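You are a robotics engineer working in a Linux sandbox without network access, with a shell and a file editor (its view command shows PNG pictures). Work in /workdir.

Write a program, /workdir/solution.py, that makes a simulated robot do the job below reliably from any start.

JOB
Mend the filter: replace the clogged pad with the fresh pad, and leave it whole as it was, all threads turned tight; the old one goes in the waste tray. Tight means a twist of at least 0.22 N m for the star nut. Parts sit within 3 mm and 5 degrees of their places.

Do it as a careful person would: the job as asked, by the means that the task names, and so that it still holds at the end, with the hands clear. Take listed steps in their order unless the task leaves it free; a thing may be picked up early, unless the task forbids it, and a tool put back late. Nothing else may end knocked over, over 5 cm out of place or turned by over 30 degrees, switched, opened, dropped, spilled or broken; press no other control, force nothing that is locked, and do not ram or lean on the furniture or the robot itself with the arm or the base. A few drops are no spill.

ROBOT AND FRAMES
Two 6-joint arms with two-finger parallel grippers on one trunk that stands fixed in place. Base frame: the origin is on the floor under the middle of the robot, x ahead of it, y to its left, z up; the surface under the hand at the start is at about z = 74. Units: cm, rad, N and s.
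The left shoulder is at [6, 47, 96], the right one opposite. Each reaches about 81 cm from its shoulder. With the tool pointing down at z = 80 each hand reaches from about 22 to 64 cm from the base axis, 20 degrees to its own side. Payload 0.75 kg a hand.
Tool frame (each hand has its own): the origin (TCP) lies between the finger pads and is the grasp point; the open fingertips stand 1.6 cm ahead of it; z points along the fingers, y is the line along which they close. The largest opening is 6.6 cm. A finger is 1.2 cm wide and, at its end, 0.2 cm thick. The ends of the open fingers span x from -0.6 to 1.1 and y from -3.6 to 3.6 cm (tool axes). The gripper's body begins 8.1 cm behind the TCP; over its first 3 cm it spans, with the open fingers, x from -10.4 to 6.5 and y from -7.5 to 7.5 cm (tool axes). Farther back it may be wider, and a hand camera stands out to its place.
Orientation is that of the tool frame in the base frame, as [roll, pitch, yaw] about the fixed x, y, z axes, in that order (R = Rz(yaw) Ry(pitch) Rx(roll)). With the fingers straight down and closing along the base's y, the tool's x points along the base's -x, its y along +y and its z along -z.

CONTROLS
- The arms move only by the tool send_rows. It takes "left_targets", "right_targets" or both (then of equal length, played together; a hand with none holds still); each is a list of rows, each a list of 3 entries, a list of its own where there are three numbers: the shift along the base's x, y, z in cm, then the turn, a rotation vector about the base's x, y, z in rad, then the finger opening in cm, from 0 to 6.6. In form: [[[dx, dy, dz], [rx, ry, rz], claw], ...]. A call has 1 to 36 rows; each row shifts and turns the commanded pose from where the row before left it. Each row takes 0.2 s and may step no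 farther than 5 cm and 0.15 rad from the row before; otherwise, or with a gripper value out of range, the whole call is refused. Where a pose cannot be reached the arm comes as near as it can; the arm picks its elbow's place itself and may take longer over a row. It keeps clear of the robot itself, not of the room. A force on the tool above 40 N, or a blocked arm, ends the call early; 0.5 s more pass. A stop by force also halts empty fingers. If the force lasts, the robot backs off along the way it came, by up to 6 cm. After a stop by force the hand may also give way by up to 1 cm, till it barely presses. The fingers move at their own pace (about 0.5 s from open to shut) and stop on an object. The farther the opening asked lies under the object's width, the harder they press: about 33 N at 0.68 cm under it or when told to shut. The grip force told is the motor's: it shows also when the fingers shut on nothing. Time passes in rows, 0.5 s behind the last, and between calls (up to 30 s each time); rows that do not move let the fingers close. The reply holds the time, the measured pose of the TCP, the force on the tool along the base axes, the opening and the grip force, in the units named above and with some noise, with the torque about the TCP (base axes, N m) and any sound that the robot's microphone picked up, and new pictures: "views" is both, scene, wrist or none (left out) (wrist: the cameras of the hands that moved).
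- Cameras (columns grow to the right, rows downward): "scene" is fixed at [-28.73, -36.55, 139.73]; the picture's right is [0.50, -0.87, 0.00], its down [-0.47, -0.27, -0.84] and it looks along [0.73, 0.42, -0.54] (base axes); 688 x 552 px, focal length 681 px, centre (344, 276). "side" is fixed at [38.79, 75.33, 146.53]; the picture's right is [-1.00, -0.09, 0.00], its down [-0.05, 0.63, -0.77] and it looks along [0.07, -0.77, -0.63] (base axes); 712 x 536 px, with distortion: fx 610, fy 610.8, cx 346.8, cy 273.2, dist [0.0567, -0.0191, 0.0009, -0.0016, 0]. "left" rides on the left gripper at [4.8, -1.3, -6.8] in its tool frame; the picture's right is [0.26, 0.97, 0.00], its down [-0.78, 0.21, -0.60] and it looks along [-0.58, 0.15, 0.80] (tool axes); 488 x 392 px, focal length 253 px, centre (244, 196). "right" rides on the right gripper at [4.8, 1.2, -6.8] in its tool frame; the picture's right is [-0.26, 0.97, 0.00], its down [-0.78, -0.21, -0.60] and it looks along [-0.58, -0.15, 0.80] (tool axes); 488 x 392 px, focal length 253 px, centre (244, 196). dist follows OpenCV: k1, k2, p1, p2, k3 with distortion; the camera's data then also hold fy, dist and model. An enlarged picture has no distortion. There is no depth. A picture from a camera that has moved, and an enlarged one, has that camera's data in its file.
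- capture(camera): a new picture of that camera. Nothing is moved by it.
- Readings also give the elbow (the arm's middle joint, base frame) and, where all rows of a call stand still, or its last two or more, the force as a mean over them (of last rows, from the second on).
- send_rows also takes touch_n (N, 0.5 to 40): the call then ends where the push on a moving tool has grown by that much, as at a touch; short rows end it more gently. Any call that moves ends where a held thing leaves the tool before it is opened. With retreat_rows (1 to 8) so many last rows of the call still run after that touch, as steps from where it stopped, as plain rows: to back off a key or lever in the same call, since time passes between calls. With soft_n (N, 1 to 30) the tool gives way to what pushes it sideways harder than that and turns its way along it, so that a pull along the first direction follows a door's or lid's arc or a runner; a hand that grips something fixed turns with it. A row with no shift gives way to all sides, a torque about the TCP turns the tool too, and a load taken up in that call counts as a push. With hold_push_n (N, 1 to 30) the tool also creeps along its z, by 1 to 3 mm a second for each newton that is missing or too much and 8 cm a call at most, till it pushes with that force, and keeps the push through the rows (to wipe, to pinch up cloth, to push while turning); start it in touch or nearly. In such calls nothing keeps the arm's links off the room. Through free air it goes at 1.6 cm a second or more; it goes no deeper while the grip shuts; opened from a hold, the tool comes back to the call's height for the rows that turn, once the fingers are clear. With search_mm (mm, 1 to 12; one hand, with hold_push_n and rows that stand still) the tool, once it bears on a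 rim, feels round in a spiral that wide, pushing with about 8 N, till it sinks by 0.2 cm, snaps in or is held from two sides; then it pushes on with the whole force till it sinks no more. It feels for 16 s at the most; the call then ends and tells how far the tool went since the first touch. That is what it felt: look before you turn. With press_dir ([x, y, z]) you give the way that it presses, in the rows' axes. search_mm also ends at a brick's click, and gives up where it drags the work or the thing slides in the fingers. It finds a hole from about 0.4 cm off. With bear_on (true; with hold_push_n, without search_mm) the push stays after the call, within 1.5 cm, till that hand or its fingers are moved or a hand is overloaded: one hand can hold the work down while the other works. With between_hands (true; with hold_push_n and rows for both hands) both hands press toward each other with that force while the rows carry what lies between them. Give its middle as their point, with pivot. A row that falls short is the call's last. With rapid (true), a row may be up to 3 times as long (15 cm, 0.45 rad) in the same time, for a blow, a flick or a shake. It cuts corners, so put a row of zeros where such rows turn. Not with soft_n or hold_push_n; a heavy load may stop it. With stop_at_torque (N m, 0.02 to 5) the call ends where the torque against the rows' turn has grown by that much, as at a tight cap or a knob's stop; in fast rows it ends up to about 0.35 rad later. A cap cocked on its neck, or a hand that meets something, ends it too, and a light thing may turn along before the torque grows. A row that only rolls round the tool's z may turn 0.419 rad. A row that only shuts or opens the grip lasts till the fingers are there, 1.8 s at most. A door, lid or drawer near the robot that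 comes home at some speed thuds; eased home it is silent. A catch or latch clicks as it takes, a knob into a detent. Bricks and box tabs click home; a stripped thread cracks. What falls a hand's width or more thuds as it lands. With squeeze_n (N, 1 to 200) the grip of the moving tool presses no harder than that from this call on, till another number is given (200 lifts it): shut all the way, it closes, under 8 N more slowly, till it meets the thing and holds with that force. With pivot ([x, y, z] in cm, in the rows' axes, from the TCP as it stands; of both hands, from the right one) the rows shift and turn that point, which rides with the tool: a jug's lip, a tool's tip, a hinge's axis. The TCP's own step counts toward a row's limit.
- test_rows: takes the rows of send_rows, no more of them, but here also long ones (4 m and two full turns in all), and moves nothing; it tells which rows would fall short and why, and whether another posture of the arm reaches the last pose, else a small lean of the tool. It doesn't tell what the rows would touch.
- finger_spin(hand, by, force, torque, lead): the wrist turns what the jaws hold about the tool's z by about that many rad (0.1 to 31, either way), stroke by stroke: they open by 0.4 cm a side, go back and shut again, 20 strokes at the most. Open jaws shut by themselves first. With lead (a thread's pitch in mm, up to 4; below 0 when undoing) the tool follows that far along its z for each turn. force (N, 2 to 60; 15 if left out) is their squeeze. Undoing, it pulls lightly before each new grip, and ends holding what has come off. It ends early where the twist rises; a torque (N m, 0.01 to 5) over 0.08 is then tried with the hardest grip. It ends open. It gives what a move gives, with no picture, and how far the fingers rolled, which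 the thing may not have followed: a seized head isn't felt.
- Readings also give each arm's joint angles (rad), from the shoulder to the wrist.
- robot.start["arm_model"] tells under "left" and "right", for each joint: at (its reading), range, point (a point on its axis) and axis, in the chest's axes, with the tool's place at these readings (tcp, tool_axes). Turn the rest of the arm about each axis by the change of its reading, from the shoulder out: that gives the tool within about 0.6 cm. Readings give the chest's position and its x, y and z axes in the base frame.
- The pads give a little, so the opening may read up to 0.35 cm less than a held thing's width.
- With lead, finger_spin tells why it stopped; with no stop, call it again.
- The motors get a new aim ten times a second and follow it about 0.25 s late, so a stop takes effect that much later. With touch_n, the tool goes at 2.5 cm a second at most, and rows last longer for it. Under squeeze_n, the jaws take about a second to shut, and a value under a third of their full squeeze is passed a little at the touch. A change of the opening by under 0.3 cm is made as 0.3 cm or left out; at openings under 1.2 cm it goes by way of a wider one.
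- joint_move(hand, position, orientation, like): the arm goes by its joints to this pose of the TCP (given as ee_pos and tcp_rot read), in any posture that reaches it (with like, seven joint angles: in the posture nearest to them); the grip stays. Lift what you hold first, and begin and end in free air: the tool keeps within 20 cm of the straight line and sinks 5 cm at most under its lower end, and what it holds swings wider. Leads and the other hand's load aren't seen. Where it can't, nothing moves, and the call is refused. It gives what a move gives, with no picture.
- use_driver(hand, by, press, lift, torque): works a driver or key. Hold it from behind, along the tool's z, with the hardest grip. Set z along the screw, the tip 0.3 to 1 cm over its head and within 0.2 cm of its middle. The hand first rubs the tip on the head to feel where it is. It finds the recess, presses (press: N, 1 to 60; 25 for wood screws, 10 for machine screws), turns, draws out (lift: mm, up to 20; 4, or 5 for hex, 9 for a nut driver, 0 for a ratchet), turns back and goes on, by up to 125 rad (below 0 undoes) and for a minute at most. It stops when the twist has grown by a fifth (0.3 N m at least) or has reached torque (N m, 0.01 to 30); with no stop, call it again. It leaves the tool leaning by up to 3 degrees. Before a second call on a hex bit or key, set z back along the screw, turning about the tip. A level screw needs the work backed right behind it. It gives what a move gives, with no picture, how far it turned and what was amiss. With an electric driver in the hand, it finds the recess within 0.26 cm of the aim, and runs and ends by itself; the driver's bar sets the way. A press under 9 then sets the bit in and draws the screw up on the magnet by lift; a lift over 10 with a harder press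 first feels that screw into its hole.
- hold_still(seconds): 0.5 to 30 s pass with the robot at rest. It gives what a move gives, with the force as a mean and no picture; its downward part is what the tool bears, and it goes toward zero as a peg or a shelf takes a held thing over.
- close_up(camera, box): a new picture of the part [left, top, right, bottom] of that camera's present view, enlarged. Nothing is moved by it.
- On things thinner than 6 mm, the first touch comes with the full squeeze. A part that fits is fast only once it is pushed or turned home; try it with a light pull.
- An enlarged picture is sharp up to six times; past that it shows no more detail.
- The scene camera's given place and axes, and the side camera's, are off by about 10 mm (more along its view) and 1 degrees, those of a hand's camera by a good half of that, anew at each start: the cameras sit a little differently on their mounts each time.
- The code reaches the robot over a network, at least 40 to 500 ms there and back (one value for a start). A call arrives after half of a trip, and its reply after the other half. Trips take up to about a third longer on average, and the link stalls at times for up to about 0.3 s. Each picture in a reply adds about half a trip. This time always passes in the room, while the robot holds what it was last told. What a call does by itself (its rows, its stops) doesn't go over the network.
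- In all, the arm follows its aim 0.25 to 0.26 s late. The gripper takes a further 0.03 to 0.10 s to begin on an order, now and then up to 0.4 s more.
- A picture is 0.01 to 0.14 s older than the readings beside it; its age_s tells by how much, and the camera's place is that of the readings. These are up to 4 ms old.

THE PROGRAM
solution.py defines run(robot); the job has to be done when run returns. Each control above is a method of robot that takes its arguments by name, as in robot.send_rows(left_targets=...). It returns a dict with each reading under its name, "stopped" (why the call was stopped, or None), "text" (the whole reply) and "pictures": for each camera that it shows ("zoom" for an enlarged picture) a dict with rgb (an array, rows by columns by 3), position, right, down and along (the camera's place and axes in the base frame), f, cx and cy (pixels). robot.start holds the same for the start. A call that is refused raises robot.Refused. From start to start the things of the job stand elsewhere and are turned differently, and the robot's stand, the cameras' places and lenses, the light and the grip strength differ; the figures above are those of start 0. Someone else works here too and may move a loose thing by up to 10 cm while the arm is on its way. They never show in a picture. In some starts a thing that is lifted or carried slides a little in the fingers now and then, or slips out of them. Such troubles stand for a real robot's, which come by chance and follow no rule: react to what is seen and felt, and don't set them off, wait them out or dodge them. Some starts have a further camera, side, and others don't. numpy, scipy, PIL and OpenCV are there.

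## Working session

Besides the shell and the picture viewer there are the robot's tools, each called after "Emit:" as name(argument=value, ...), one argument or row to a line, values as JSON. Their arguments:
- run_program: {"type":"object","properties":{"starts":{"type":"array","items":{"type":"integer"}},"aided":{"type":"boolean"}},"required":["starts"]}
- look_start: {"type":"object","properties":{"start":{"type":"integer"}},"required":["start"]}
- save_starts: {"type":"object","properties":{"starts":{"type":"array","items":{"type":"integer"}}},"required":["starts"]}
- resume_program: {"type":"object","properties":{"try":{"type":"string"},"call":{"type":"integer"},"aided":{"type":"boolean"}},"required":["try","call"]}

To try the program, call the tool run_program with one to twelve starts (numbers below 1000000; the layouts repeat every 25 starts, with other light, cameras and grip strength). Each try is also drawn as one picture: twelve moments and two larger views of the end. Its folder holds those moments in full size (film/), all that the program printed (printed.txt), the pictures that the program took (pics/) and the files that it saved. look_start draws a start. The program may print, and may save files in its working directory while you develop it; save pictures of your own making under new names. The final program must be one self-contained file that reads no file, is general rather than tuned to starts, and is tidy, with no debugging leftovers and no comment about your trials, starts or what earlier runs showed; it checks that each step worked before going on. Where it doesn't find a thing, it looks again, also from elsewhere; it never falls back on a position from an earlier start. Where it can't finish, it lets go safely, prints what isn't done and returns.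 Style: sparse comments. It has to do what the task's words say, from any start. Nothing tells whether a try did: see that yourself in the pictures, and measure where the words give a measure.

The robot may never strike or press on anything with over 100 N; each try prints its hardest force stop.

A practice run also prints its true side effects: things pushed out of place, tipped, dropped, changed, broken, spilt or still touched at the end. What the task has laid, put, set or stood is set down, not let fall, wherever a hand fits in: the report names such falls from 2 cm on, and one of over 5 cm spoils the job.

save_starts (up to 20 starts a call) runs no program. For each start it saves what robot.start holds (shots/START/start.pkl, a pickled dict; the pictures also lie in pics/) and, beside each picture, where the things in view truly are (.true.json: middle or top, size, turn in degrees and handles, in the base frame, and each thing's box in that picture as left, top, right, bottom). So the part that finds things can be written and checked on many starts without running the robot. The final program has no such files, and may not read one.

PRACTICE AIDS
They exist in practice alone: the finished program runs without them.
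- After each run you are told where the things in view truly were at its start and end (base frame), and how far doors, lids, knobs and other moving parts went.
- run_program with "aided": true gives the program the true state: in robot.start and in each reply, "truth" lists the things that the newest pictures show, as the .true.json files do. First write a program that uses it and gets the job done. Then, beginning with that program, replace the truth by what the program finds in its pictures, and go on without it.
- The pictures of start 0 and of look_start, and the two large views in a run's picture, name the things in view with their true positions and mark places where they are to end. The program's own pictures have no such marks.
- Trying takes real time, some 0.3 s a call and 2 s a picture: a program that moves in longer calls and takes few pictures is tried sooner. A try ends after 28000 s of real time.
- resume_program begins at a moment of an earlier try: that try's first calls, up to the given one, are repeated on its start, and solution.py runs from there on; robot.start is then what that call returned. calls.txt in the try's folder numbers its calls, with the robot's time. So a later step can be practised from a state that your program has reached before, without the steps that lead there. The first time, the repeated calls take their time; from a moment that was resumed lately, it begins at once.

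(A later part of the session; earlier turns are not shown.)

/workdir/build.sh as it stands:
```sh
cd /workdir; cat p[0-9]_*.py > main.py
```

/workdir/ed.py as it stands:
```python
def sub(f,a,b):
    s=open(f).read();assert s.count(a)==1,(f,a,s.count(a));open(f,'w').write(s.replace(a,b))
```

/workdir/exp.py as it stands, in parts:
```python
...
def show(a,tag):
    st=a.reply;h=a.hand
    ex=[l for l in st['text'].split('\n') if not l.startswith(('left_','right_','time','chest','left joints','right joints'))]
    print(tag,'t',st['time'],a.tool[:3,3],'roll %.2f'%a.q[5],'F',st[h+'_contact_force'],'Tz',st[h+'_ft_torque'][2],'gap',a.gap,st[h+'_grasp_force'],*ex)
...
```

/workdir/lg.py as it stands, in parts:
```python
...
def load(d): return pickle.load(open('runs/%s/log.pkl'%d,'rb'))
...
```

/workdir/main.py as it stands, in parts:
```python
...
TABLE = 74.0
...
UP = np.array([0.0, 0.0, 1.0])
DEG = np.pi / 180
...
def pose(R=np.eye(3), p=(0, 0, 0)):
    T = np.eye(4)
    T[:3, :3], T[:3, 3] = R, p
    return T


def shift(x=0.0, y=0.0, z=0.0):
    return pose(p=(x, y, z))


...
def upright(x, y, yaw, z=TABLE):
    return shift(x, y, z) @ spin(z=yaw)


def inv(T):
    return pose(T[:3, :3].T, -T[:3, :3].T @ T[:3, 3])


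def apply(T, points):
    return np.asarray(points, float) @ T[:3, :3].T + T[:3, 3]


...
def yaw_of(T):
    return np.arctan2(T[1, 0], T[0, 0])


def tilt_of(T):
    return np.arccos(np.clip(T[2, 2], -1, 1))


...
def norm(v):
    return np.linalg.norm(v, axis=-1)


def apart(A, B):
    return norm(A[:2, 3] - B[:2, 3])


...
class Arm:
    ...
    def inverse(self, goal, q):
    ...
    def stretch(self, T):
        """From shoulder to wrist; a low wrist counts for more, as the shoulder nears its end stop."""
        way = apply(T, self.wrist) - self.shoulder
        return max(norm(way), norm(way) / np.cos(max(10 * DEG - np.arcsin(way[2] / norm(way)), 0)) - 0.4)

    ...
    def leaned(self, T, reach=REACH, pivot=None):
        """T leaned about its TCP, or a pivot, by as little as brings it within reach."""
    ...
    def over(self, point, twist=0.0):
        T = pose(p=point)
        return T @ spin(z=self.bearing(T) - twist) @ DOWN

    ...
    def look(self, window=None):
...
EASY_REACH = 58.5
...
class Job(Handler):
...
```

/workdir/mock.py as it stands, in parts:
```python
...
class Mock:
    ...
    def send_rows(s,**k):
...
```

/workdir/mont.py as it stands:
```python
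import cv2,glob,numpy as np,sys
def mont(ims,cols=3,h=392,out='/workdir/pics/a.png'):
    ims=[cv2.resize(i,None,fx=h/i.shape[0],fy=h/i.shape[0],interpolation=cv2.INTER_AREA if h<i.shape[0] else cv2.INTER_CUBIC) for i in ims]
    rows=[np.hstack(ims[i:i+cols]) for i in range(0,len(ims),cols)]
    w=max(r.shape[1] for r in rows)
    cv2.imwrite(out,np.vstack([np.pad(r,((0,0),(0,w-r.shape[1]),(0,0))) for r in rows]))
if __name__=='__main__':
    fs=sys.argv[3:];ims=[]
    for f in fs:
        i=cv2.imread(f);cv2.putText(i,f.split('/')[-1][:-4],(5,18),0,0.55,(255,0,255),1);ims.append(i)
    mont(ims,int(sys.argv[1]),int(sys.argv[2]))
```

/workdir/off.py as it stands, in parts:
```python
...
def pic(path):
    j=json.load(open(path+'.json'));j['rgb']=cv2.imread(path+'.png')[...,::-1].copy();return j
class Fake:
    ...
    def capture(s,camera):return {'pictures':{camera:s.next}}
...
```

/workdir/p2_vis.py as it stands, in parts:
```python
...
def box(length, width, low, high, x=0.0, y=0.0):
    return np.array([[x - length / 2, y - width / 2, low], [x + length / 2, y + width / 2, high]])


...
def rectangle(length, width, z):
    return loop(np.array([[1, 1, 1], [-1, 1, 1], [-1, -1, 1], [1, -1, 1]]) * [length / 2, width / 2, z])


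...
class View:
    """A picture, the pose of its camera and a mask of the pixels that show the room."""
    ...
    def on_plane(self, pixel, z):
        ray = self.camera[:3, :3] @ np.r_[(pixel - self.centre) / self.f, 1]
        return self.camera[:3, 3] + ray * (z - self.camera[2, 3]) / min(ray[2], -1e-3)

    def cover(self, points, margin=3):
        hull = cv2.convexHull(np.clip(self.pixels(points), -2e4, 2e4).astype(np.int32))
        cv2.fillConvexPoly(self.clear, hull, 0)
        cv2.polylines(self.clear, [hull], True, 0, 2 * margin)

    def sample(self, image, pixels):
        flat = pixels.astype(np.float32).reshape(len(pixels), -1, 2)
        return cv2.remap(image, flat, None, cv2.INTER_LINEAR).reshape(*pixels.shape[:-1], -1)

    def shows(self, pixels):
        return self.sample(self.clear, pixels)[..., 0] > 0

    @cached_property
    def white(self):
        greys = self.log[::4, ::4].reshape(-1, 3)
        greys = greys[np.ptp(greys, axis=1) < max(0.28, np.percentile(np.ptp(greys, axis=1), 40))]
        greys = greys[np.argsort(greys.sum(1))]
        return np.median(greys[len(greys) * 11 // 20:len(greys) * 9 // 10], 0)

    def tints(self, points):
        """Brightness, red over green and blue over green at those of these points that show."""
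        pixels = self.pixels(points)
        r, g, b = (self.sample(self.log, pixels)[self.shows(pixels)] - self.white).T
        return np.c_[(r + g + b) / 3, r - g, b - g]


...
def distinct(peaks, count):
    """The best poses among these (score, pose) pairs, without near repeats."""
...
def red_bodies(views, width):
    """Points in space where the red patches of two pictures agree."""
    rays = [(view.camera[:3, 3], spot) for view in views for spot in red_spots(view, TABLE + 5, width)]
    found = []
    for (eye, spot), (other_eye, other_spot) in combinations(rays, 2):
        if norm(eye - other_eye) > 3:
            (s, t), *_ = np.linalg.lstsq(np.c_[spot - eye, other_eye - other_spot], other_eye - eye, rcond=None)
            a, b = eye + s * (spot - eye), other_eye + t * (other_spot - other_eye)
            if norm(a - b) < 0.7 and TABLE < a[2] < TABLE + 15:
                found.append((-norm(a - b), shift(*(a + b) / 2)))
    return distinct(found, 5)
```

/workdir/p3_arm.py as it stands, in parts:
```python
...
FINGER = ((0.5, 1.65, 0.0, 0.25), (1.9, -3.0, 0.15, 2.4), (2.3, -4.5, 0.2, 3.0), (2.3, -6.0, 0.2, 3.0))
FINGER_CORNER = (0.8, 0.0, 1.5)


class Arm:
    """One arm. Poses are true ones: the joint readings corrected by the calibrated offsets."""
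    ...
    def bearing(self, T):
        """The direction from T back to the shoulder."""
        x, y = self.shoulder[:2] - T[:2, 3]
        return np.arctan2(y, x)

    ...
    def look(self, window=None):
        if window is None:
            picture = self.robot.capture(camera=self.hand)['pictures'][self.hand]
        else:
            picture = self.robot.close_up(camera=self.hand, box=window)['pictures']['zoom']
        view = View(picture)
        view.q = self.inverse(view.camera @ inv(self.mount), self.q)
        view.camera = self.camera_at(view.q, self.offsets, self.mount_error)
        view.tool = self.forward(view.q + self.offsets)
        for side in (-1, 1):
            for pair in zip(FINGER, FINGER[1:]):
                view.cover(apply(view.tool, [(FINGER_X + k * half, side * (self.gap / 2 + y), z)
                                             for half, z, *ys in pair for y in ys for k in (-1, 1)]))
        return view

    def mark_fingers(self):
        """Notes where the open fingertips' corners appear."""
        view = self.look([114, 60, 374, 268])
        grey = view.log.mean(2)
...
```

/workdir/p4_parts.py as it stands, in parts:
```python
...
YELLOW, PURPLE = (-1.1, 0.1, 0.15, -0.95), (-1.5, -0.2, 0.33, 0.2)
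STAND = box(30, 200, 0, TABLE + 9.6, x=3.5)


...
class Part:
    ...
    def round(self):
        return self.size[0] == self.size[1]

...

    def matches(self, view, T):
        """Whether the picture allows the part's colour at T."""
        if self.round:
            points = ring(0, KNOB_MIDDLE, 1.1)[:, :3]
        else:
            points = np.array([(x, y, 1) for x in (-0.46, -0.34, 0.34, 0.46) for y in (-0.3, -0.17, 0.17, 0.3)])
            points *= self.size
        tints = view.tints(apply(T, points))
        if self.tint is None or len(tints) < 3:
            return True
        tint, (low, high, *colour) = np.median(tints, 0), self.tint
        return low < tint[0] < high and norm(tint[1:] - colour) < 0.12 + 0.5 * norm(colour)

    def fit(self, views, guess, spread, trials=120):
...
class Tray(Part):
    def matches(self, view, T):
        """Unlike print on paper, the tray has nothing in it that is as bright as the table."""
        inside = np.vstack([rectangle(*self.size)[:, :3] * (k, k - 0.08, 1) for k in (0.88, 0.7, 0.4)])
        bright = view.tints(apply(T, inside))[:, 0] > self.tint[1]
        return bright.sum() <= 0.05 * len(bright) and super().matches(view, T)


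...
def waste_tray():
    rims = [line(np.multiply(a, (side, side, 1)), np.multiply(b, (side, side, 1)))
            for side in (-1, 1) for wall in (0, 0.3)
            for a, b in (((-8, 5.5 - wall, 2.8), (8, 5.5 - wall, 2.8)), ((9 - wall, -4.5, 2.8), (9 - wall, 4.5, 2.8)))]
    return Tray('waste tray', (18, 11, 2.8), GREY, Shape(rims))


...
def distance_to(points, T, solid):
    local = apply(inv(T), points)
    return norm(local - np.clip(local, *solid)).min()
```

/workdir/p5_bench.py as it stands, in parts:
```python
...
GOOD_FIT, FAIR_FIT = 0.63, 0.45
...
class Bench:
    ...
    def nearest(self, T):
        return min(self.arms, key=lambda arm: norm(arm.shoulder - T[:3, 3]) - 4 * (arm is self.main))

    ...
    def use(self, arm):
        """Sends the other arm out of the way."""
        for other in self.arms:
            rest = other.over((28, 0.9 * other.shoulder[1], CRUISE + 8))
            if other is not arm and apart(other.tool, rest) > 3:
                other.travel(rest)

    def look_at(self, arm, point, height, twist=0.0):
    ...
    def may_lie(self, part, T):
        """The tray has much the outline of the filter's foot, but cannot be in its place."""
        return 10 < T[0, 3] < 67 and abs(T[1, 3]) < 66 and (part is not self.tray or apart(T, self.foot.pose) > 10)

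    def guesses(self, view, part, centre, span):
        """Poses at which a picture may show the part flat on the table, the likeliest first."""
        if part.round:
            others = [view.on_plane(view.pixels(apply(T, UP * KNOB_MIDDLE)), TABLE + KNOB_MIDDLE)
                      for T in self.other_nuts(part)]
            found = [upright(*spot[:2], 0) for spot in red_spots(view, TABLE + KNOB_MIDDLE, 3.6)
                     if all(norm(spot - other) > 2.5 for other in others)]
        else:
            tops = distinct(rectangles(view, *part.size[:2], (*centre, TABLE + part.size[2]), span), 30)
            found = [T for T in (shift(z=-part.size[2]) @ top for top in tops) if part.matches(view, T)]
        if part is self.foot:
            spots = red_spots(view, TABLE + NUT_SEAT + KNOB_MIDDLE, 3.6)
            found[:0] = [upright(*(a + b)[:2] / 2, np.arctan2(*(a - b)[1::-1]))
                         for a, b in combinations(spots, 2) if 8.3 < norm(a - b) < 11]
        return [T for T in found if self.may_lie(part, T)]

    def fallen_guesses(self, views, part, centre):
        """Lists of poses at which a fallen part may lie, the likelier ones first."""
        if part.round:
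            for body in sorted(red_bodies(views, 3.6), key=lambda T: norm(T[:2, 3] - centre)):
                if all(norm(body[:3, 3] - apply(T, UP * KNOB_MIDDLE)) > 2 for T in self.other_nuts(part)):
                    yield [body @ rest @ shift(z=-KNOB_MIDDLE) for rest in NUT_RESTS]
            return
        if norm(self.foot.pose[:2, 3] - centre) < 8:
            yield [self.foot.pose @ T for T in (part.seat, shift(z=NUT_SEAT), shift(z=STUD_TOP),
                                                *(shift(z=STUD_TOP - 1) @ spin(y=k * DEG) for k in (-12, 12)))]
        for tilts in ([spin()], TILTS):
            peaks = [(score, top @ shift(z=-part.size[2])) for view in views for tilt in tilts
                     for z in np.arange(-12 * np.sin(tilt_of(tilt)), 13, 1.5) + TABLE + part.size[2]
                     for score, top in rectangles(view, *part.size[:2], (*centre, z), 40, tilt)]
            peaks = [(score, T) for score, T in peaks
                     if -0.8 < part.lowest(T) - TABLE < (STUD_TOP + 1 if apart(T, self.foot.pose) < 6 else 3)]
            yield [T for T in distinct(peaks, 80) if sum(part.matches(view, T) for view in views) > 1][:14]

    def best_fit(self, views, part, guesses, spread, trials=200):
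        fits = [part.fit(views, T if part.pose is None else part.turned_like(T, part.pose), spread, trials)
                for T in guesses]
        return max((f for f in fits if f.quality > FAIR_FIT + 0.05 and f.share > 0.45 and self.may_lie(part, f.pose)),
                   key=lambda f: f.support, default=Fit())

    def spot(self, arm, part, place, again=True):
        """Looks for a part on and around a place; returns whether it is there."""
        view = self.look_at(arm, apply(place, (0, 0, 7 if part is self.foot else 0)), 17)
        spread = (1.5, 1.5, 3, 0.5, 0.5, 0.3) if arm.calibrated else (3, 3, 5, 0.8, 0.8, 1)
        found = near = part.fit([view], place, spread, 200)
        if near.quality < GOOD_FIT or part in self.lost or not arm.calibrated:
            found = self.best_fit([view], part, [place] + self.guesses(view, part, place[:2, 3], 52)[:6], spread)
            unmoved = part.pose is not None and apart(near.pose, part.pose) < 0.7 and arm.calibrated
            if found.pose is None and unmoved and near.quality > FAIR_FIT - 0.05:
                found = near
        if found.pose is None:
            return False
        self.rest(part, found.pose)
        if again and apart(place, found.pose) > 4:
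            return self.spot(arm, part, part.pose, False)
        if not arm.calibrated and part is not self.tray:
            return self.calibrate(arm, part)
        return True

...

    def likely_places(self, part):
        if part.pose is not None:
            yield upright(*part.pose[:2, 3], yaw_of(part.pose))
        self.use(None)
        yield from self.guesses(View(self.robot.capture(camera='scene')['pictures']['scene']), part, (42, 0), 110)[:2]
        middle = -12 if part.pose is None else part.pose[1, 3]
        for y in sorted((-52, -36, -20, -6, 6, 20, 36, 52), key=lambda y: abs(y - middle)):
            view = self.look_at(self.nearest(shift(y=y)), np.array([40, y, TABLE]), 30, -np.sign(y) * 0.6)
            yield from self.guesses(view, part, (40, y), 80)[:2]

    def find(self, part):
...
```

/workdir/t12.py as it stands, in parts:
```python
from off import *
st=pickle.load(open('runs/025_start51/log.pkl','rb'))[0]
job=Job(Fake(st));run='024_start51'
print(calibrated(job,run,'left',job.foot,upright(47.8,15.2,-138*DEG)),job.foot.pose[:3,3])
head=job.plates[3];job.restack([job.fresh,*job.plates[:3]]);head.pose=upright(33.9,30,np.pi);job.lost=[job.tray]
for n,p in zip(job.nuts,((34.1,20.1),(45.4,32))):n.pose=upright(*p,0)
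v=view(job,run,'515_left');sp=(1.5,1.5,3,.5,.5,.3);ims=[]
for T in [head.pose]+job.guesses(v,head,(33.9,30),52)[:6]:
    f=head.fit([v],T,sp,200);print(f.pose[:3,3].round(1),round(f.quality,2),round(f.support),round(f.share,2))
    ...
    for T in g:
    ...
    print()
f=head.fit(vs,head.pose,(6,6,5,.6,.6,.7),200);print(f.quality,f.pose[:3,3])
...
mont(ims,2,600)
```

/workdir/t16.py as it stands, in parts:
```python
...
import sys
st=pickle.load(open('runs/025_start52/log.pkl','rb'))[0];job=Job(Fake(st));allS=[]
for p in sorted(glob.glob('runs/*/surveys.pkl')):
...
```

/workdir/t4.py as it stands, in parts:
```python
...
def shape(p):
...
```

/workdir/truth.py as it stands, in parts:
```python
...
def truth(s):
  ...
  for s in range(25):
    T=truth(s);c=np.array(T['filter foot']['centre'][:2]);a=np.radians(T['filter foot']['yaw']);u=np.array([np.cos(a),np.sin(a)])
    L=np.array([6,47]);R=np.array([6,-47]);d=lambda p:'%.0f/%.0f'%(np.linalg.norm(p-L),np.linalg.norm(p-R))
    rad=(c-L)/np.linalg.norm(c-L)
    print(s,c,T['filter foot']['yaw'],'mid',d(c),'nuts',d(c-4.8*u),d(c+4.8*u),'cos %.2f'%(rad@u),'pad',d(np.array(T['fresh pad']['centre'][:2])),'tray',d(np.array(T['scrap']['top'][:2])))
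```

View /workdir/pics/a.png

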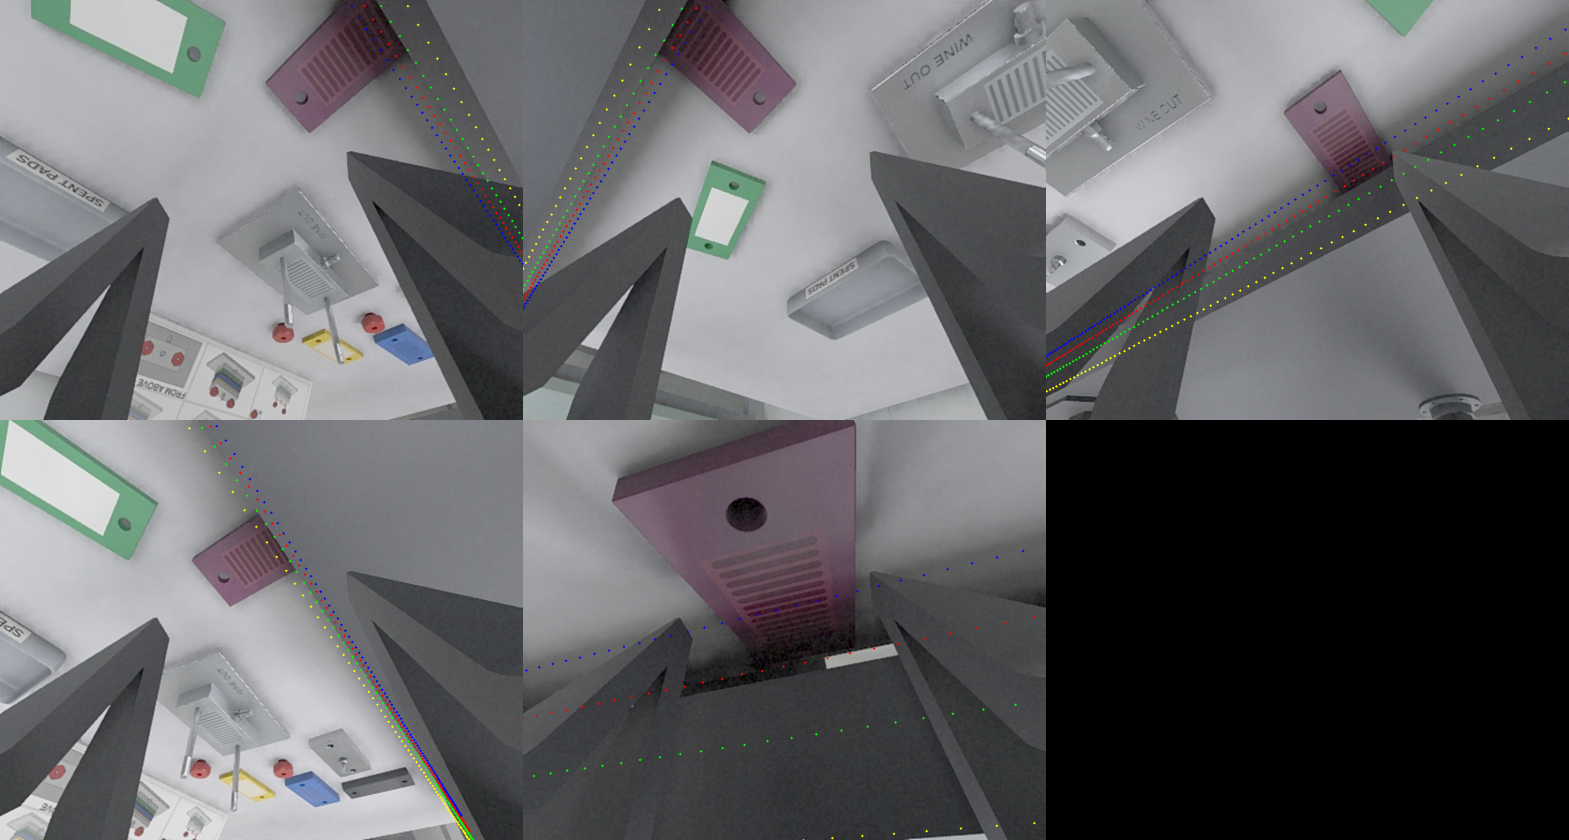

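```bash
cd /workdir; cat > /tmp/e2.py <<'EOF'
import sys
sys.path.insert(0,'/workdir')
from ed import sub
sub('p2_vis.py', '''    @cached_property
    def white(self):
        greys = self.log[::4, ::4].reshape(-1, 3)
        greys = greys[np.ptp(greys, axis=1) < max(0.28, np.percentile(np.ptp(greys, axis=1), 40))]
        greys = greys[np.argsort(greys.sum(1))]
        return np.median(greys[len(greys) * 11 // 20:len(greys) * 9 // 10], 0)

    def tints(self, points):
        """Brightness, red over green and blue over green at those of these points that show."""
        pixels = self.pixels(points)
        r, g, b = (self.sample(self.log, pixels)[self.shows(pixels)] - self.white).T
        return np.c_[(r + g + b) / 3, r - g, b - g]
''', '''    @cached_property
    def tint(self):
        """Each pixel's brightness, red over green and blue over green, all against the table's."""
        greys = self.log[::4, ::4].reshape(-1, 3)
        greys = greys[np.ptp(greys, axis=1) < max(0.28, np.percentile(np.ptp(greys, axis=1), 40))]
        greys = greys[np.argsort(greys.sum(1))]
        r, g, b = cv2.split(self.log - np.median(greys[len(greys) * 11 // 20:len(greys) * 9 // 10], 0))
        return cv2.merge([(r + g + b) / 3, r - g, b - g])

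    def tints(self, points):
        pixels = self.pixels(points)
        return self.sample(self.tint, pixels)[self.shows(pixels)]
''')
sub('p3_arm.py', '''FINGER_CORNER = (0.8, 0.0, 1.5)
''', '''FINGER_CORNER = (0.8, 0.0, 1.5)
STAND = box(30, 200, 0, TABLE + 9.6, x=3.5)
OVERHANG = np.array([(x, y, TABLE + z) for x in (-10, 17.3) for y in range(-70, 71, 2) for z in (1.5, 9.5)])
''')
sub('p4_parts.py', '''STAND = box(30, 200, 0, TABLE + 9.6, x=3.5)
''', '')
sub('p3_arm.py', '''                                             for half, z, *ys in pair for y in ys for k in (-1, 1)]))
        return view
''', '''                                             for half, z, *ys in pair for y in ys for k in (-1, 1)]))
        ahead = apply(inv(view.camera), OVERHANG)[:, 2] > 2
        if ahead.any() and not self.load:
            view.cover(OVERHANG[ahead])
        return view
''')
sub('p4_parts.py', '''    def matches(self, view, T):
        """Whether the picture allows the part's colour at T."""
''', '''    def allows(self, tints, slack=0.12):
        low, high, *colour = self.tint
        return ((low < tints[..., 0]) & (tints[..., 0] < high)
                & (norm(tints[..., 1:] - colour) < slack + 0.5 * norm(colour)))

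    def patches(self, view):
        """Places on the table where a picture has the part's colour, if that is a strong one."""
        if self.tint is None or self.round:
            return []
        mask = cv2.morphologyEx(view.clear * self.allows(view.tint, -0.03), cv2.MORPH_OPEN, np.ones((2, 2)))
        outlines = [np.float32([view.on_plane(pixel, TABLE + self.size[2])[:2] for pixel in outline[:, 0]])
                    for outline in cv2.findContours(mask, cv2.RETR_EXTERNAL, cv2.CHAIN_APPROX_SIMPLE)[0]]
        return [upright(*cv2.minAreaRect(outline)[0], 0) for outline in sorted(outlines, key=cv2.contourArea)[::-1]
                if 3 < cv2.contourArea(outline) < 120]

    def matches(self, view, T, if_hidden=True):
        """Whether the picture has the part's colour at T."""
''')
sub('p4_parts.py', '''        tints = view.tints(apply(T, points))
        if self.tint is None or len(tints) < 3:
            return True
        tint, (low, high, *colour) = np.median(tints, 0), self.tint
        return low < tint[0] < high and norm(tint[1:] - colour) < 0.12 + 0.5 * norm(colour)
''', '''        tints = view.tints(apply(T, points))
        return self.tint is None or (self.allows(np.median(tints, 0)) if len(tints) > 2 else if_hidden)
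''')
sub('p4_parts.py', '''    def matches(self, view, T):
        """Unlike''', '''    def matches(self, view, T, if_hidden=True):
        """Unlike''')
sub('p4_parts.py', '''super().matches(view, T)''', '''super().matches(view, T, if_hidden)''')
sub('p5_bench.py', '''        """The tray has much the outline of the filter's foot, but cannot be in its place."""
        return 10 < T[0, 3] < 67 and abs(T[1, 3]) < 66 and (part is not self.tray or apart(T, self.foot.pose) > 10)
''', '''        """Whether T is on the table, and not inside the filter, whose steel looks much like other things."""
        if not (10 < T[0, 3] < 67 and abs(T[1, 3]) < 66):
            return False
        if part is self.foot or part.round:
            return True
        core = np.vstack([rectangle(*np.multiply(part.size[:2], k), min(part.size[2], 1.2) * 0.6) for k in (0.3, 0.7)])
        return all(distance_to(apply(T, core[:, :3]), self.foot.pose, solid - [[0, 0, 0], [0, 0, 0.15]]) > 0
                   for solid in self.foot.shape.solids)
''')
sub('p5_bench.py', '''for top in tops) if part.matches(view, T)]''', '''for top in tops) if part.matches(view, T, False)]''')
sub('p5_bench.py', '''            yield [T for T in distinct(peaks, 80) if sum(part.matches(view, T) for view in views) > 1][:14]
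''', '''            yield [T for T in distinct(peaks, 80)
                   if sum(part.matches(view, T) for view in views) > 1 and self.may_lie(part, T)][:14]
''')
sub('p5_bench.py', '''        return max((f for f in fits if f.quality > FAIR_FIT + 0.05 and f.share > 0.45 and self.may_lie(part, f.pose)),
''', '''        least = FAIR_FIT + (0.05 if len(views) == 1 else -0.03)
        return max((f for f in fits if f.quality > least and f.share > 0.4 and self.may_lie(part, f.pose)),
''')
sub('p5_bench.py', '''        view = self.look_at(arm, apply(place, (0, 0, 7 if part is self.foot else 0)), 17)
''', '''        twist = 1.6 * np.sign(arm.bearing(place)) * (place[0, 3] < STAND[1, 0] + 7)
        view = self.look_at(arm, apply(place, (0, 0, 7 if part is self.foot else 0)), 17, twist)
''')
sub('p5_bench.py', '''            if found.pose is None and unmoved and near.quality > FAIR_FIT - 0.05:
''', '''            if unmoved and near.quality > max(FAIR_FIT - 0.05, found.quality - 0.08):
''')
sub('p5_bench.py', '''    def likely_places(self, part):
        if part.pose is not None:
            yield upright(*part.pose[:2, 3], yaw_of(part.pose))
        self.use(None)
        yield from self.guesses(View(self.robot.capture(camera='scene')['pictures']['scene']), part, (42, 0), 110)[:2]
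        middle = -12 if part.pose is None else part.pose[1, 3]
        for y in sorted((-52, -36, -20, -6, 6, 20, 36, 52), key=lambda y: abs(y - middle)):
            view = self.look_at(self.nearest(shift(y=y)), np.array([40, y, TABLE]), 30, -np.sign(y) * 0.6)
            yield from self.guesses(view, part, (40, y), 80)[:2]
''', '''    def overviews(self, part):
        """Pictures of the whole table, each with the middle and the span of what it shows."""
        self.use(None)
        yield View(self.robot.capture(camera='scene')['pictures']['scene']), (42, 0), 110
        last = (35, -12) if part.pose is None else part.pose[:2, 3]
        points = [(x, y) for x in (24, 44) for y in (-52, -36, -20, -6, 6, 20, 36, 52)]
        for x, y in sorted(points, key=lambda point: norm(np.subtract(point, last))):
            twist = np.sign(y) * (1.6 if x < 30 else -0.6)
            yield self.look_at(self.nearest(shift(y=y)), np.array([x, y, TABLE]), 28, twist), (x, y), 80

    def likely_places(self, part):
        if part.pose is not None:
            yield upright(*part.pose[:2, 3], yaw_of(part.pose))
        for view, centre, span in self.overviews(part):
            yield from [T for T in part.patches(view) if self.may_lie(part, T)][:1]
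            yield from self.guesses(view, part, centre, span)[:2]
''')
EOF
python3 /tmp/e2.py; sh build.sh; python3 t12.py | head -24
cat > t18.py <<'EOF'
from off import *
import lg
st=pickle.load(open('runs/025_start52/log.pkl','rb'))[0];job=Job(Fake(st));job.foot.pose=upright(46.4,10.3,-78*DEG)
for n in sorted(glob.glob('runs/025_start52/pics/0[2-9]*.png')):
    n=n.split('/')[-1][:-4]
    v=View(pic('runs/025_start52/pics/'+n)) if 'scene' in n else view(job,'025_start52',n)
    print(n,[T[:2,3].round(0) for T in job.fresh.patches(v)],[T[:2,3].round(0) for T in job.guesses(v,job.fresh,(35,0),90)[:2]])
EOF
python3 t18.py
```

```text
[2.84 1.32 2.35 0.37 3.59 0.6 ] [47.72 15.05 73.98]
[33.8 30.  73.7] 0.61 23 1.0
[33.8 30.  73.7] 0.62 23 1.0
[33.7 30.  74. ] 0.19 -8 1.0
[41.5 23.8 74.2] 0.17 -8 0.96
[33.6 31.2 74. ] 0.2 -7 1.0
[29.4 30.  73.6] 0.45 8 0.73
[33.7 31.5 74. ] 0.18 -9 1.0
   [33.8 29.6 74. ] [33.8 30.  74. ] 0.48 39 1.0
   [33.  30.1 75.5] [33.8 30.  74. ] 0.48 39 1.0
   [34.3 30.1 75.5] [33.8 30.  74. ] 0.48 39 1.0
   [34.  30.9 74. ] [33.8 30.  74. ] 0.48 39 1.0
   [34.  31.6 75.5] [33.8 30.3 74.6] 0.42 28 1.0
   [33.8 28.8 75.5] [33.8 30.  74. ] 0.47 38 1.0
   [34.9 31.9 75.5] [34.4 31.4 75. ] 0.15 -34 1.0
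   [40.8 24.1 75.5] [41.1 23.6 75.5] 0.2 -20 0.97
   [33.8 29.4 75.5] [33.8 30.  74.4] 0.36 14 1.0
   [42.3 25.1 75.5] [42.4 24.8 75.7] 0.18 -25 1.0
   [42.9 25.  74. ] [43.2 24.1 74.5] 0.23 -14 1.0
   [33.4 30.5 74. ] [33.8 30.  74. ] 0.48 39 1.0
   [33.1 30.4 75.5] [32.9 30.1 75.1] 0.28 -4 1.0
   [36.7 29.  75.5] [36.8 29.8 74.5] 0.23 -15 1.0

   [33.  30.6 76.2] [33.7 30.1 75.3] 0.36 13 1.0
022_left [] []
024_left [array([25., -0.])] []
028_scene [array([23., -5.])] []
030_right [array([124.,  43.]), array([128.,  52.])] []
034_left [] []
036_left [] []
041_right [] []
043_right [] []
047_left [] []
050_left [array([142.,  23.]), array([150.,  32.])] []
054_right [] []
056_right [] []
060_right [] []
064_left [array([135.,   8.]), array([142.,  16.])] []
066_left [] []
069_left [] []
072_right [] []
075_right [] []
077_right [] []
081_left [] []
084_left [] []
087_left [array([24.,  0.])] []
090_left [] []
091_scene [array([23., -5.])] [array([22., -3.])]
```

```bash
cd /workdir; cat > /tmp/e3.py <<'EOF'
import sys
sys.path.insert(0,'/workdir')
from ed import sub
sub('p4_parts.py', '''        outlines = [np.float32([view.on_plane(pixel, TABLE + self.size[2])[:2] for pixel in outline[:, 0]])
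                    for outline in cv2.findContours(mask, cv2.RETR_EXTERNAL, cv2.CHAIN_APPROX_SIMPLE)[0]]
        return [upright(*cv2.minAreaRect(outline)[0], 0) for outline in sorted(outlines, key=cv2.contourArea)[::-1]
                if 3 < cv2.contourArea(outline) < 120]
''', '''        found = []
        for outline in cv2.findContours(mask, cv2.RETR_EXTERNAL, cv2.CHAIN_APPROX_SIMPLE)[0]:
            points = np.float32([view.on_plane(pixel, TABLE + self.size[2])[:2] for pixel in outline[:, 0]])
            middle, sides, angle = cv2.minAreaRect(points)
            if 3 < cv2.contourArea(points) < 120:
                found.append((np.prod(sides), upright(*middle, (angle + 90 * np.argmax(sides)) * DEG)))
        return distinct(found, 5)
''')
EOF
python3 /tmp/e3.py; sh build.sh; cat truth.py; cat > t19.py <<'EOF'
from off import *
import sys,re
from truth import truth
st=pickle.load(open('runs/025_start52/log.pkl','rb'))[0];job=Job(Fake(st))
runs=[r for r in sorted(glob.glob('runs/0*')) if r[5:8] in('016','018','019','024','025')]
for r in runs[int(sys.argv[1])::2]:
    s=int(r.split('start')[1]);T=truth(s%25);ps=[p for p in sorted(glob.glob(r+'/pics/*scene.png')) if 0<int(p.split('/')[-1].split('_')[0])<60]
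    if not ps:ps=[r+'/pics/000_scene.png']
    f=T['filter foot'];job.foot.pose=upright(*f['centre'][:2],f['yaw']*DEG);out=[]
    for k,(part,name) in enumerate(((job.foot,'filter foot'),(job.fresh,'fresh pad'),(job.tray,'waste tray'))):
        v=View(pic(ps[min(k,len(ps)-1)][:-4]));c=(T.get(name) or T['scrap']);c=np.array(c.get('centre',c.get('top'))[:2])
        L=[P for P in part.patches(v) if job.may_lie(part,P)][:1]+job.guesses(v,part,(42,0),110)[:2]
        out.append([int(norm(P[:2,3]-c)) for P in L])
    print(r[5:],out,'<<<' if any(not o or o[0]>6 for o in out) else '',flush=True)
EOF
export OMP_NUM_THREADS=1 OPENBLAS_NUM_THREADS=1; (timeout 560 python3 t19.py 0 > /tmp/a0 & timeout 560 python3 t19.py 1 > /tmp/a1; wait); sort /tmp/a0 /tmp/a1 | cut -c1-170
```

```text
import json,glob,numpy as np
def truth(s):
    T={}
    for f in glob.glob(f'/workdir/shots/{s%25}/pics/*.true.json'):
        for t in json.load(open(f))['things']:
            T[t['name']]=t
    return T
if __name__=='__main__':
  for s in range(25):
    T=truth(s);c=np.array(T['filter foot']['centre'][:2]);a=np.radians(T['filter foot']['yaw']);u=np.array([np.cos(a),np.sin(a)])
    L=np.array([6,47]);R=np.array([6,-47]);d=lambda p:'%.0f/%.0f'%(np.linalg.norm(p-L),np.linalg.norm(p-R))
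    rad=(c-L)/np.linalg.norm(c-L)
    print(s,c,T['filter foot']['yaw'],'mid',d(c),'nuts',d(c-4.8*u),d(c+4.8*u),'cos %.2f'%(rad@u),'pad',d(np.array(T['fresh pad']['centre'][:2])),'tray',d(np.array(T['scrap']['top'][:2])))
016_start1 [[3, 2], [5, 2], [2, 6]] 
016_start10 [[0, 29], [4], [0, 1]] 
016_start14 [[2, 33], [3, 3, 2], []] <<<
016_start16 [[2, 32], [1, 1, 1], [1, 1]] 
016_start19 [[2, 38], [8], [4, 4]] <<<
016_start2 [[1, 29], [2, 1], [1, 1]] 
016_start23 [[4, 2], [3, 2, 4], [2, 5]] 
016_start24 [[1, 29], [], [1, 1]] <<<
016_start4 [[1, 2], [2, 2, 3], [2, 7]] 
016_start5 [[1, 1], [1, 1, 2], [4, 0]] 
016_start6 [[32, 5], [1, 2, 1], [3, 2]] <<<
016_start9 [[4, 28], [3, 2, 2], [2, 9]] 
018_start11 [[0, 27], [0, 0, 0], [36, 37]] <<<
018_start15 [[3, 39], [2, 2, 2], [2, 5]] 
018_start18 [[0, 39], [1, 0, 1], [1, 4]] 
018_start20 [[1, 27], [0, 1, 0], [1, 3]] 
018_start27 [[3, 42], [5, 4], [5, 4]] 
018_start34 [[1, 27], [1, 1, 0], [1, 6]] 
018_start35 [[8, 5], [10, 9, 10], [40, 41]] <<<
018_start38 [[0, 22], [1, 1, 0], [0, 1]] 
018_start41 [[0, 24], [0, 1, 0], [3, 0]] 
018_start42 [[0, 36], [1], [0, 1]] 
018_start48 [[1, 35], [1, 1, 1], [1, 5]] 
018_start49 [[5, 31], [5, 4], [4, 11]] 
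019_start0 [[1, 1], [2, 2, 1], [4, 18]] 
019_start1 [[3, 2], [5, 2], [2, 6]] 
019_start12 [[0, 35], [0, 0, 0], [0, 1]] 
019_start14 [[2, 33], [3, 3, 2], [10]] <<<
019_start16 [[2, 32], [1, 1, 1], [1, 2]] 
019_start17 [[1, 2], [1, 1, 1], [2, 2]] 
019_start19 [[2, 38], [8], [4, 3]] <<<
019_start21 [[1, 33], [5], [1, 6]] 
019_start22 [[3, 2], [2, 2, 2], [2, 4]] 
019_start3 [[2, 31], [], [1, 0]] <<<
019_start7 [[2, 32], [3, 2, 3], [4, 7]] 
019_start8 [[2, 2], [4, 4, 3], [16, 4]] <<<
024_start51 [[2, 39], [4, 1], [2, 6]] 
024_start52 [[0, 27], [1], [1, 3]] 
024_start54 [[1, 35], [], [5]] <<<
024_start55 [[2, 34], [2, 2, 2], [1, 3]] 
024_start56 [[4, 32], [0, 2, 2], [1, 5]] 
024_start58 [[52, 42], [1, 2, 2], []] <<<
024_start60 [[1, 31], [2], [2, 3]] 
024_start63 [[3, 9], [4], [39]] <<<
024_start64 [[1, 32], [1, 1, 1], [1, 2]] 
024_start66 [[23, 28], [1, 2, 1], [1, 2]] <<<
024_start67 [[1, 37], [1, 1], [2, 3]] 
024_start74 [[0, 30], [1, 1, 1], [1, 1]] 
025_start51 [[2, 39], [4, 1], [2, 6]] 
025_start52 [[0, 27], [1], [1, 3]] 
025_start54 [[1, 5], [], [4]] <<<
025_start56 [[4, 32], [0, 2, 2], [1, 5]] 
```

```bash
cd /workdir; cat > t20.py <<'EOF'
from off import *
st=pickle.load(open('runs/025_start52/log.pkl','rb'))[0];job=Job(Fake(st));views=[]
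def look_at(arm,point,height,twist=0.):
    goal=arm.over(point+UP*height,twist)@shift(0.36*(height+6.8)-4.8);goal=arm.leaned(goal,EASY_REACH,point)
    q=arm.home.copy()
    for t in np.linspace(0,1,6):q=arm.inverse(arm.over(point+UP*height,twist*t),q)
    arm.q=arm.inverse(goal,q);C=goal@arm.mount
    job.robot.next=dict(st['pictures'][arm.hand],right=C[:3,0],down=C[:3,1],along=C[:3,2],position=C[:3,3])
    print(point[:2],arm.hand,goal[:3,3].round(0),'tilt %.0f'%(180-tilt_of(goal)/DEG),'stretch %.0f'%arm.stretch(goal),arm.q.round(1))
    return arm.look()
job.look_at=look_at;job.use=lambda a:None;job.robot.next=st['pictures']['scene']
job.robot.capture=lambda camera:{'pictures':{camera:job.robot.next}}
views=[v for v,_,_ in job.overviews(job.fresh)][1:]
for L,W in((4,4),(12.4,5.8),(18,11)):
    print(L,W)
    for x in range(64,14,-4):
        row=''
        for y in range(60,-61,-4):
            n=min(sum(v.shows(v.pixels(apply(upright(x,y,a),rectangle(L,W,1)[:,:3]))).mean()>.8 for v in views) for a in(0,.8,1.6,2.4))
            row+=' %s'%(min(n,9) or '.')
        print(x,row)
EOF
python3 t20.py
```

```text
[44. -6.] right [ 36.  -8. 102.] tilt 0 stretch 56 [ 0.9  0.5  1.   0.  58.2  0.7]
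[ 44. -20.] right [ 36. -20. 102.] tilt 0 stretch 48 [0.7 0.2 1.5 0.  1.5 0.7]
[24. -6.] right [ 31.  -9. 102.] tilt 0 stretch 53 [ 1.   0.3  1.2 -0.   1.6 -1.8]
[ 24. -20.] right [ 31. -24. 102.] tilt 0 stretch 42 [ 0.8 -0.1  1.8 -0.   1.4 -1.8]
[44.  6.] left [ 36.   8. 102.] tilt 0 stretch 56 [ 0.9  0.5  1.   0.  58.2  0.7]
[24.  6.] left [ 31.   9. 102.] tilt 0 stretch 53 [ 1.   0.3  1.2 -0.   1.6 -1.8]
[ 44. -36.] right [ 37. -34. 102.] tilt 0 stretch 42 [ 0.4 -0.1  1.8  0.   1.4  0.7]
[ 24. -36.] right [ 28. -42. 102.] tilt 0 stretch 34 [ 0.2 -0.4  2.1 -0.   1.4 -1.9]
[44. 20.] left [ 36.  20. 102.] tilt 0 stretch 48 [0.7 0.2 1.5 0.  1.5 0.7]
[24. 20.] left [ 31.  24. 102.] tilt 0 stretch 42 [ 0.8 -0.1  1.8 -0.   1.4 -1.8]
[ 44. -52.] right [ 38. -47. 102.] tilt 0 stretch 41 [ 0.  -0.1  1.8  0.   1.4  0.7]
[ 24. -52.] right [ 22. -60. 102.] tilt 0 stretch 33 [-0.7 -0.5  2.2 -0.   1.5 -2. ]
[44. 36.] left [ 37.  34. 102.] tilt 0 stretch 42 [ 0.4 -0.1  1.8  0.   1.4  0.7]
[24. 36.] left [ 28.  42. 102.] tilt 0 stretch 34 [ 0.2 -0.4  2.1 -0.   1.4 -1.9]
[44. 52.] left [ 38.  47. 102.] tilt 0 stretch 41 [ 0.  -0.1  1.8  0.   1.4  0.7]
[24. 52.] left [ 22.  60. 102.] tilt 0 stretch 33 [-0.7 -0.5  2.2 -0.   1.5 -2. ]
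4 4
64  3 1 1 1 2 3 3 3 2 3 4 4 4 4 4 4 4 4 4 4 4 3 2 2 3 3 2 1 1 1 3
60  3 2 1 1 2 2 4 3 3 3 4 4 4 4 4 4 4 4 4 4 4 3 3 3 4 2 2 2 1 2 3
56  3 2 1 2 3 3 4 5 3 3 4 5 5 3 4 4 4 3 6 5 4 3 3 5 4 3 3 2 1 2 3
52  2 2 3 2 4 4 6 6 4 4 4 6 4 3 3 4 4 3 4 6 4 4 4 6 6 4 4 2 3 2 2
48  3 1 3 3 3 5 5 6 6 6 6 5 5 5 4 6 4 5 5 5 6 6 6 6 5 5 3 3 3 2 3
44  2 4 3 4 4 6 6 6 6 6 6 8 7 7 8 8 8 7 7 8 5 6 6 6 6 6 5 4 3 4 2
40  2 3 4 5 5 5 6 6 7 6 6 7 8 8 9 9 9 8 7 7 7 6 7 6 6 5 5 5 4 3 2
36  4 4 4 5 4 5 6 7 6 5 6 7 7 8 7 8 7 8 7 7 6 5 7 7 5 5 5 5 4 4 4
32  4 4 4 4 5 5 5 4 4 5 3 4 5 5 4 4 4 5 5 4 3 5 4 4 5 5 5 4 4 4 4
28  5 5 5 4 6 5 4 4 5 5 5 6 6 7 6 6 6 7 6 6 5 5 5 4 4 5 6 4 5 5 5
24  4 5 4 4 4 4 4 5 5 6 6 6 6 7 7 6 7 7 6 6 6 6 5 5 4 4 4 4 5 5 4
20  2 2 1 2 2 2 3 3 4 4 4 4 5 5 6 5 6 4 5 3 3 3 4 3 3 2 2 2 1 2 2
16  . . . . . . . . . . . . . . . . . . . . . . . . . . . . . . .
12.4 5.8
64  2 1 1 1 1 2 3 2 2 2 3 4 4 3 4 4 4 3 3 4 3 2 2 2 3 2 1 1 1 1 1
60  2 1 1 1 1 2 3 2 2 3 3 4 3 3 4 4 4 3 3 4 3 2 2 2 3 2 2 1 1 1 2
56  2 2 1 1 2 2 3 2 2 3 3 3 3 3 3 4 3 3 3 3 3 3 2 2 3 2 2 1 1 1 2
52  1 1 1 2 2 3 3 3 3 3 4 4 3 3 3 4 3 3 3 4 4 4 3 3 3 3 2 2 1 1 1
48  1 1 1 3 3 3 4 6 4 4 4 4 3 3 3 2 3 3 3 4 4 4 4 6 4 3 3 3 1 1 2
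44  2 1 3 3 3 2 5 6 6 5 4 4 5 5 5 6 4 5 4 4 4 5 6 6 5 2 3 3 3 1 2
40  2 2 3 4 3 4 5 6 5 4 5 6 6 6 7 6 7 6 6 6 5 4 5 6 5 4 3 4 3 2 2
36  2 3 4 4 4 5 5 4 5 3 4 4 4 4 5 4 5 4 4 4 4 4 5 4 5 5 4 4 4 3 2
32  3 4 4 3 3 4 3 3 3 3 3 3 3 4 4 4 4 4 3 3 3 3 3 3 3 4 3 3 4 4 3
28  4 5 4 4 3 4 4 4 4 5 5 5 6 6 6 6 6 6 6 5 5 4 4 4 4 4 3 4 4 5 5
24  2 2 2 1 2 2 3 4 5 5 5 6 6 6 6 6 6 6 6 6 5 5 5 4 4 4 4 3 3 4 4
20  . . . . . . . . . . . . . . . . . . . . . . . . . . . . . . .
16  . . . . . . . . . . . . . . . . . . . . . . . . . . . . . . .
18 11
64  1 1 1 1 1 1 1 2 2 2 2 3 3 3 3 4 4 3 3 3 2 2 2 2 1 1 1 1 1 1 1
60  . 1 1 1 1 2 1 2 2 2 2 3 3 3 3 4 3 3 3 2 2 2 2 2 1 2 1 1 1 1 .
56  1 . 1 1 1 2 1 1 2 2 3 2 3 3 3 3 3 3 3 2 3 2 2 1 1 2 1 1 1 . 1
52  1 . . 1 2 2 2 2 2 3 3 3 3 3 3 2 3 3 3 3 3 3 2 2 2 2 2 1 . . 1
48  1 1 1 2 2 2 2 4 4 3 4 4 3 3 3 3 3 3 3 4 4 3 4 4 2 2 2 3 1 1 1
44  1 1 1 3 2 2 3 5 5 4 4 4 4 3 4 4 3 3 4 4 4 4 5 5 3 2 2 3 1 1 1
40  2 1 3 3 2 3 5 5 4 4 4 3 5 5 4 2 4 5 4 3 4 4 5 5 5 3 2 3 3 2 2
36  2 2 4 2 3 4 4 4 3 3 2 3 4 4 3 3 3 4 4 3 2 3 3 4 4 4 3 2 4 2 2
32  2 4 3 3 2 2 3 3 3 2 3 3 3 4 3 4 3 4 3 3 3 2 3 3 3 2 2 3 3 4 2
28  2 3 2 2 2 3 3 3 3 3 3 3 3 5 4 4 4 5 3 3 3 3 3 3 3 3 2 2 2 3 3
24  . . . . . . . . . . . . . . . . . . . . . . . . . . . . . . .
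20  . . . . . . . . . . . . . . . . . . . . . . . . . . . . . . .
16  . . . . . . . . . . . . . . . . . . . . . . . . . . . . . . .
```

```bash
cd /workdir; sed -n 494,499p runs/025_start56/calls.txt; cat > solution.py <<'EOF'
import numpy as np
def run(robot):
    u=np.array([.34,.94,0]);v=np.array([.94,-.34,0])
    def go(d,n,tag):
        r=robot.send_rows(left_targets=[[(np.array(d)/n).tolist(),[0,0,0],0]]*n+[[[0,0,0],[0,0,0],0]]*2)
        p=np.array(r['left_ee_pos']);F=np.array(r['left_contact_force'])
        print(tag,'u %.2f v %.2f z %.2f'%(p@u,p@v,p[2]),'F %.1f %.1f %.1f'%(F@u,F@v,F[2]),r['stopped'])
    go([0,0,0],1,'0')
    for w,t in((u,'+u'),(-u,'-u'),(v,'+v'),(-v,'-v')):
        go(.5*w,3,t);go(.5*w,3,t);go(-w,4,'back')
    print([(x['name'],x['centre']) for x in robot.capture(camera='scene')['truth'] if x['name'][:4] in('filt','coll') and 'centre' in x])
EOF
```

```text
494 840.0 s capture
495 842.7 s send_rows
496 843.0 s capture
497 844.9 s send_rows
498 845.2 s capture
499 847.1 s send_rows
```

Emit:
resume_program(
  try="025_start56",
  call=496,
  aided=true,
)

```text
start 56: the program ran to its end; ended at 869 s after 14 calls; force stops 0; side effects: sf collector is still touched; picture: runs/026_start56/film.png
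truly, at the start (base frame, cm): filter foot middle [49.6, 16.3, 79.7], turned -110.0 degrees; fresh pad middle [33.2, -18.0, 74.4], turned 10.0 degrees; collector plate middle [49.6, 16.3, 79.1], turned -110.0 degrees; feed plate middle [49.6, 16.3, 80.5], turned -110.0 degrees; coarse pad middle [49.6, 16.3, 81.6], turned -110.0 degrees; head plate middle [49.6, 16.3, 83.9], turned -110.0 degrees; star nut middle [51.2, 20.8, 84.6], turned -110.0 degrees; star nut middle [48.0, 11.8, 84.6], turned -110.0 degrees; clogged pad middle [49.6, 16.3, 77.9], turned -110.0 degrees; scrap top [57.0, -20.0, 74.4], turned -90.0 degrees; waste tray middle [57.0, -20.0, 75.4], turned -90.0 degrees
truly, at the end (base frame, cm): filter foot middle [49.5, 16.4, 79.7], turned -110.0 degrees; fresh pad middle [49.5, 16.5, 77.9], turned 70.0 degrees; collector plate middle [49.5, 16.6, 83.2], turned -110.0 degrees; feed plate middle [49.8, 50.8, 74.7], turned 2.0 degrees; coarse pad middle [45.8, 40.6, 74.4], turned 2.0 degrees; head plate middle [35.8, 30.7, 75.8], turned 1.0 degrees; star nut middle [36.4, 20.8, 75.1], turned -49.0 degrees; star nut middle [53.8, 32.9, 75.1], turned 81.0 degrees; clogged pad middle [56.5, -19.9, 74.8], turned -90.0 degrees; scrap top [56.6, -20.0, 74.4], turned -90.0 degrees; filter leaflet middle [81.4, 23.2, 87.3], turned -85.0 degrees; waste tray middle [56.6, -20.0, 75.4], turned -90.0 degrees
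0 u 33.88 v 41.18 z 85.32 F -1.4 2.3 12.6 None
+u u 33.87 v 40.96 z 84.58 F -3.5 3.4 1.0 None
+u u 33.87 v 40.98 z 84.44 F -6.1 7.9 0.7 None
back u 33.87 v 40.98 z 84.43 F 1.4 -4.3 0.6 None
-u u 33.86 v 40.99 z 84.43 F 2.0 -7.3 -1.3 None
-u u 33.85 v 41.02 z 84.43 F 3.3 -6.0 -0.1 None
back u 33.90 v 41.03 z 84.39 F -1.0 3.1 0.7 None
+v u 33.88 v 41.11 z 84.14 F 2.4 -11.9 -0.9 None
+v u 33.85 v 41.29 z 84.08 F 2.0 -17.9 1.8 None
back u 33.86 v 41.00 z 83.27 F -4.4 15.3 -4.3 None
-v u 33.85 v 40.96 z 83.29 F -6.3 24.8 -6.4 None
-v u 33.90 v 40.66 z 83.63 F -6.7 23.9 -5.4 None
back u 33.91 v 40.91 z 84.34 F 1.3 -6.5 -1.5 None
[('filter foot', [49.5, 16.4, 79.7]), ('collector plate', [49.5, 16.6, 83.2]), ('filter leaflet', [81.4, 23.2, 87.3])]
```

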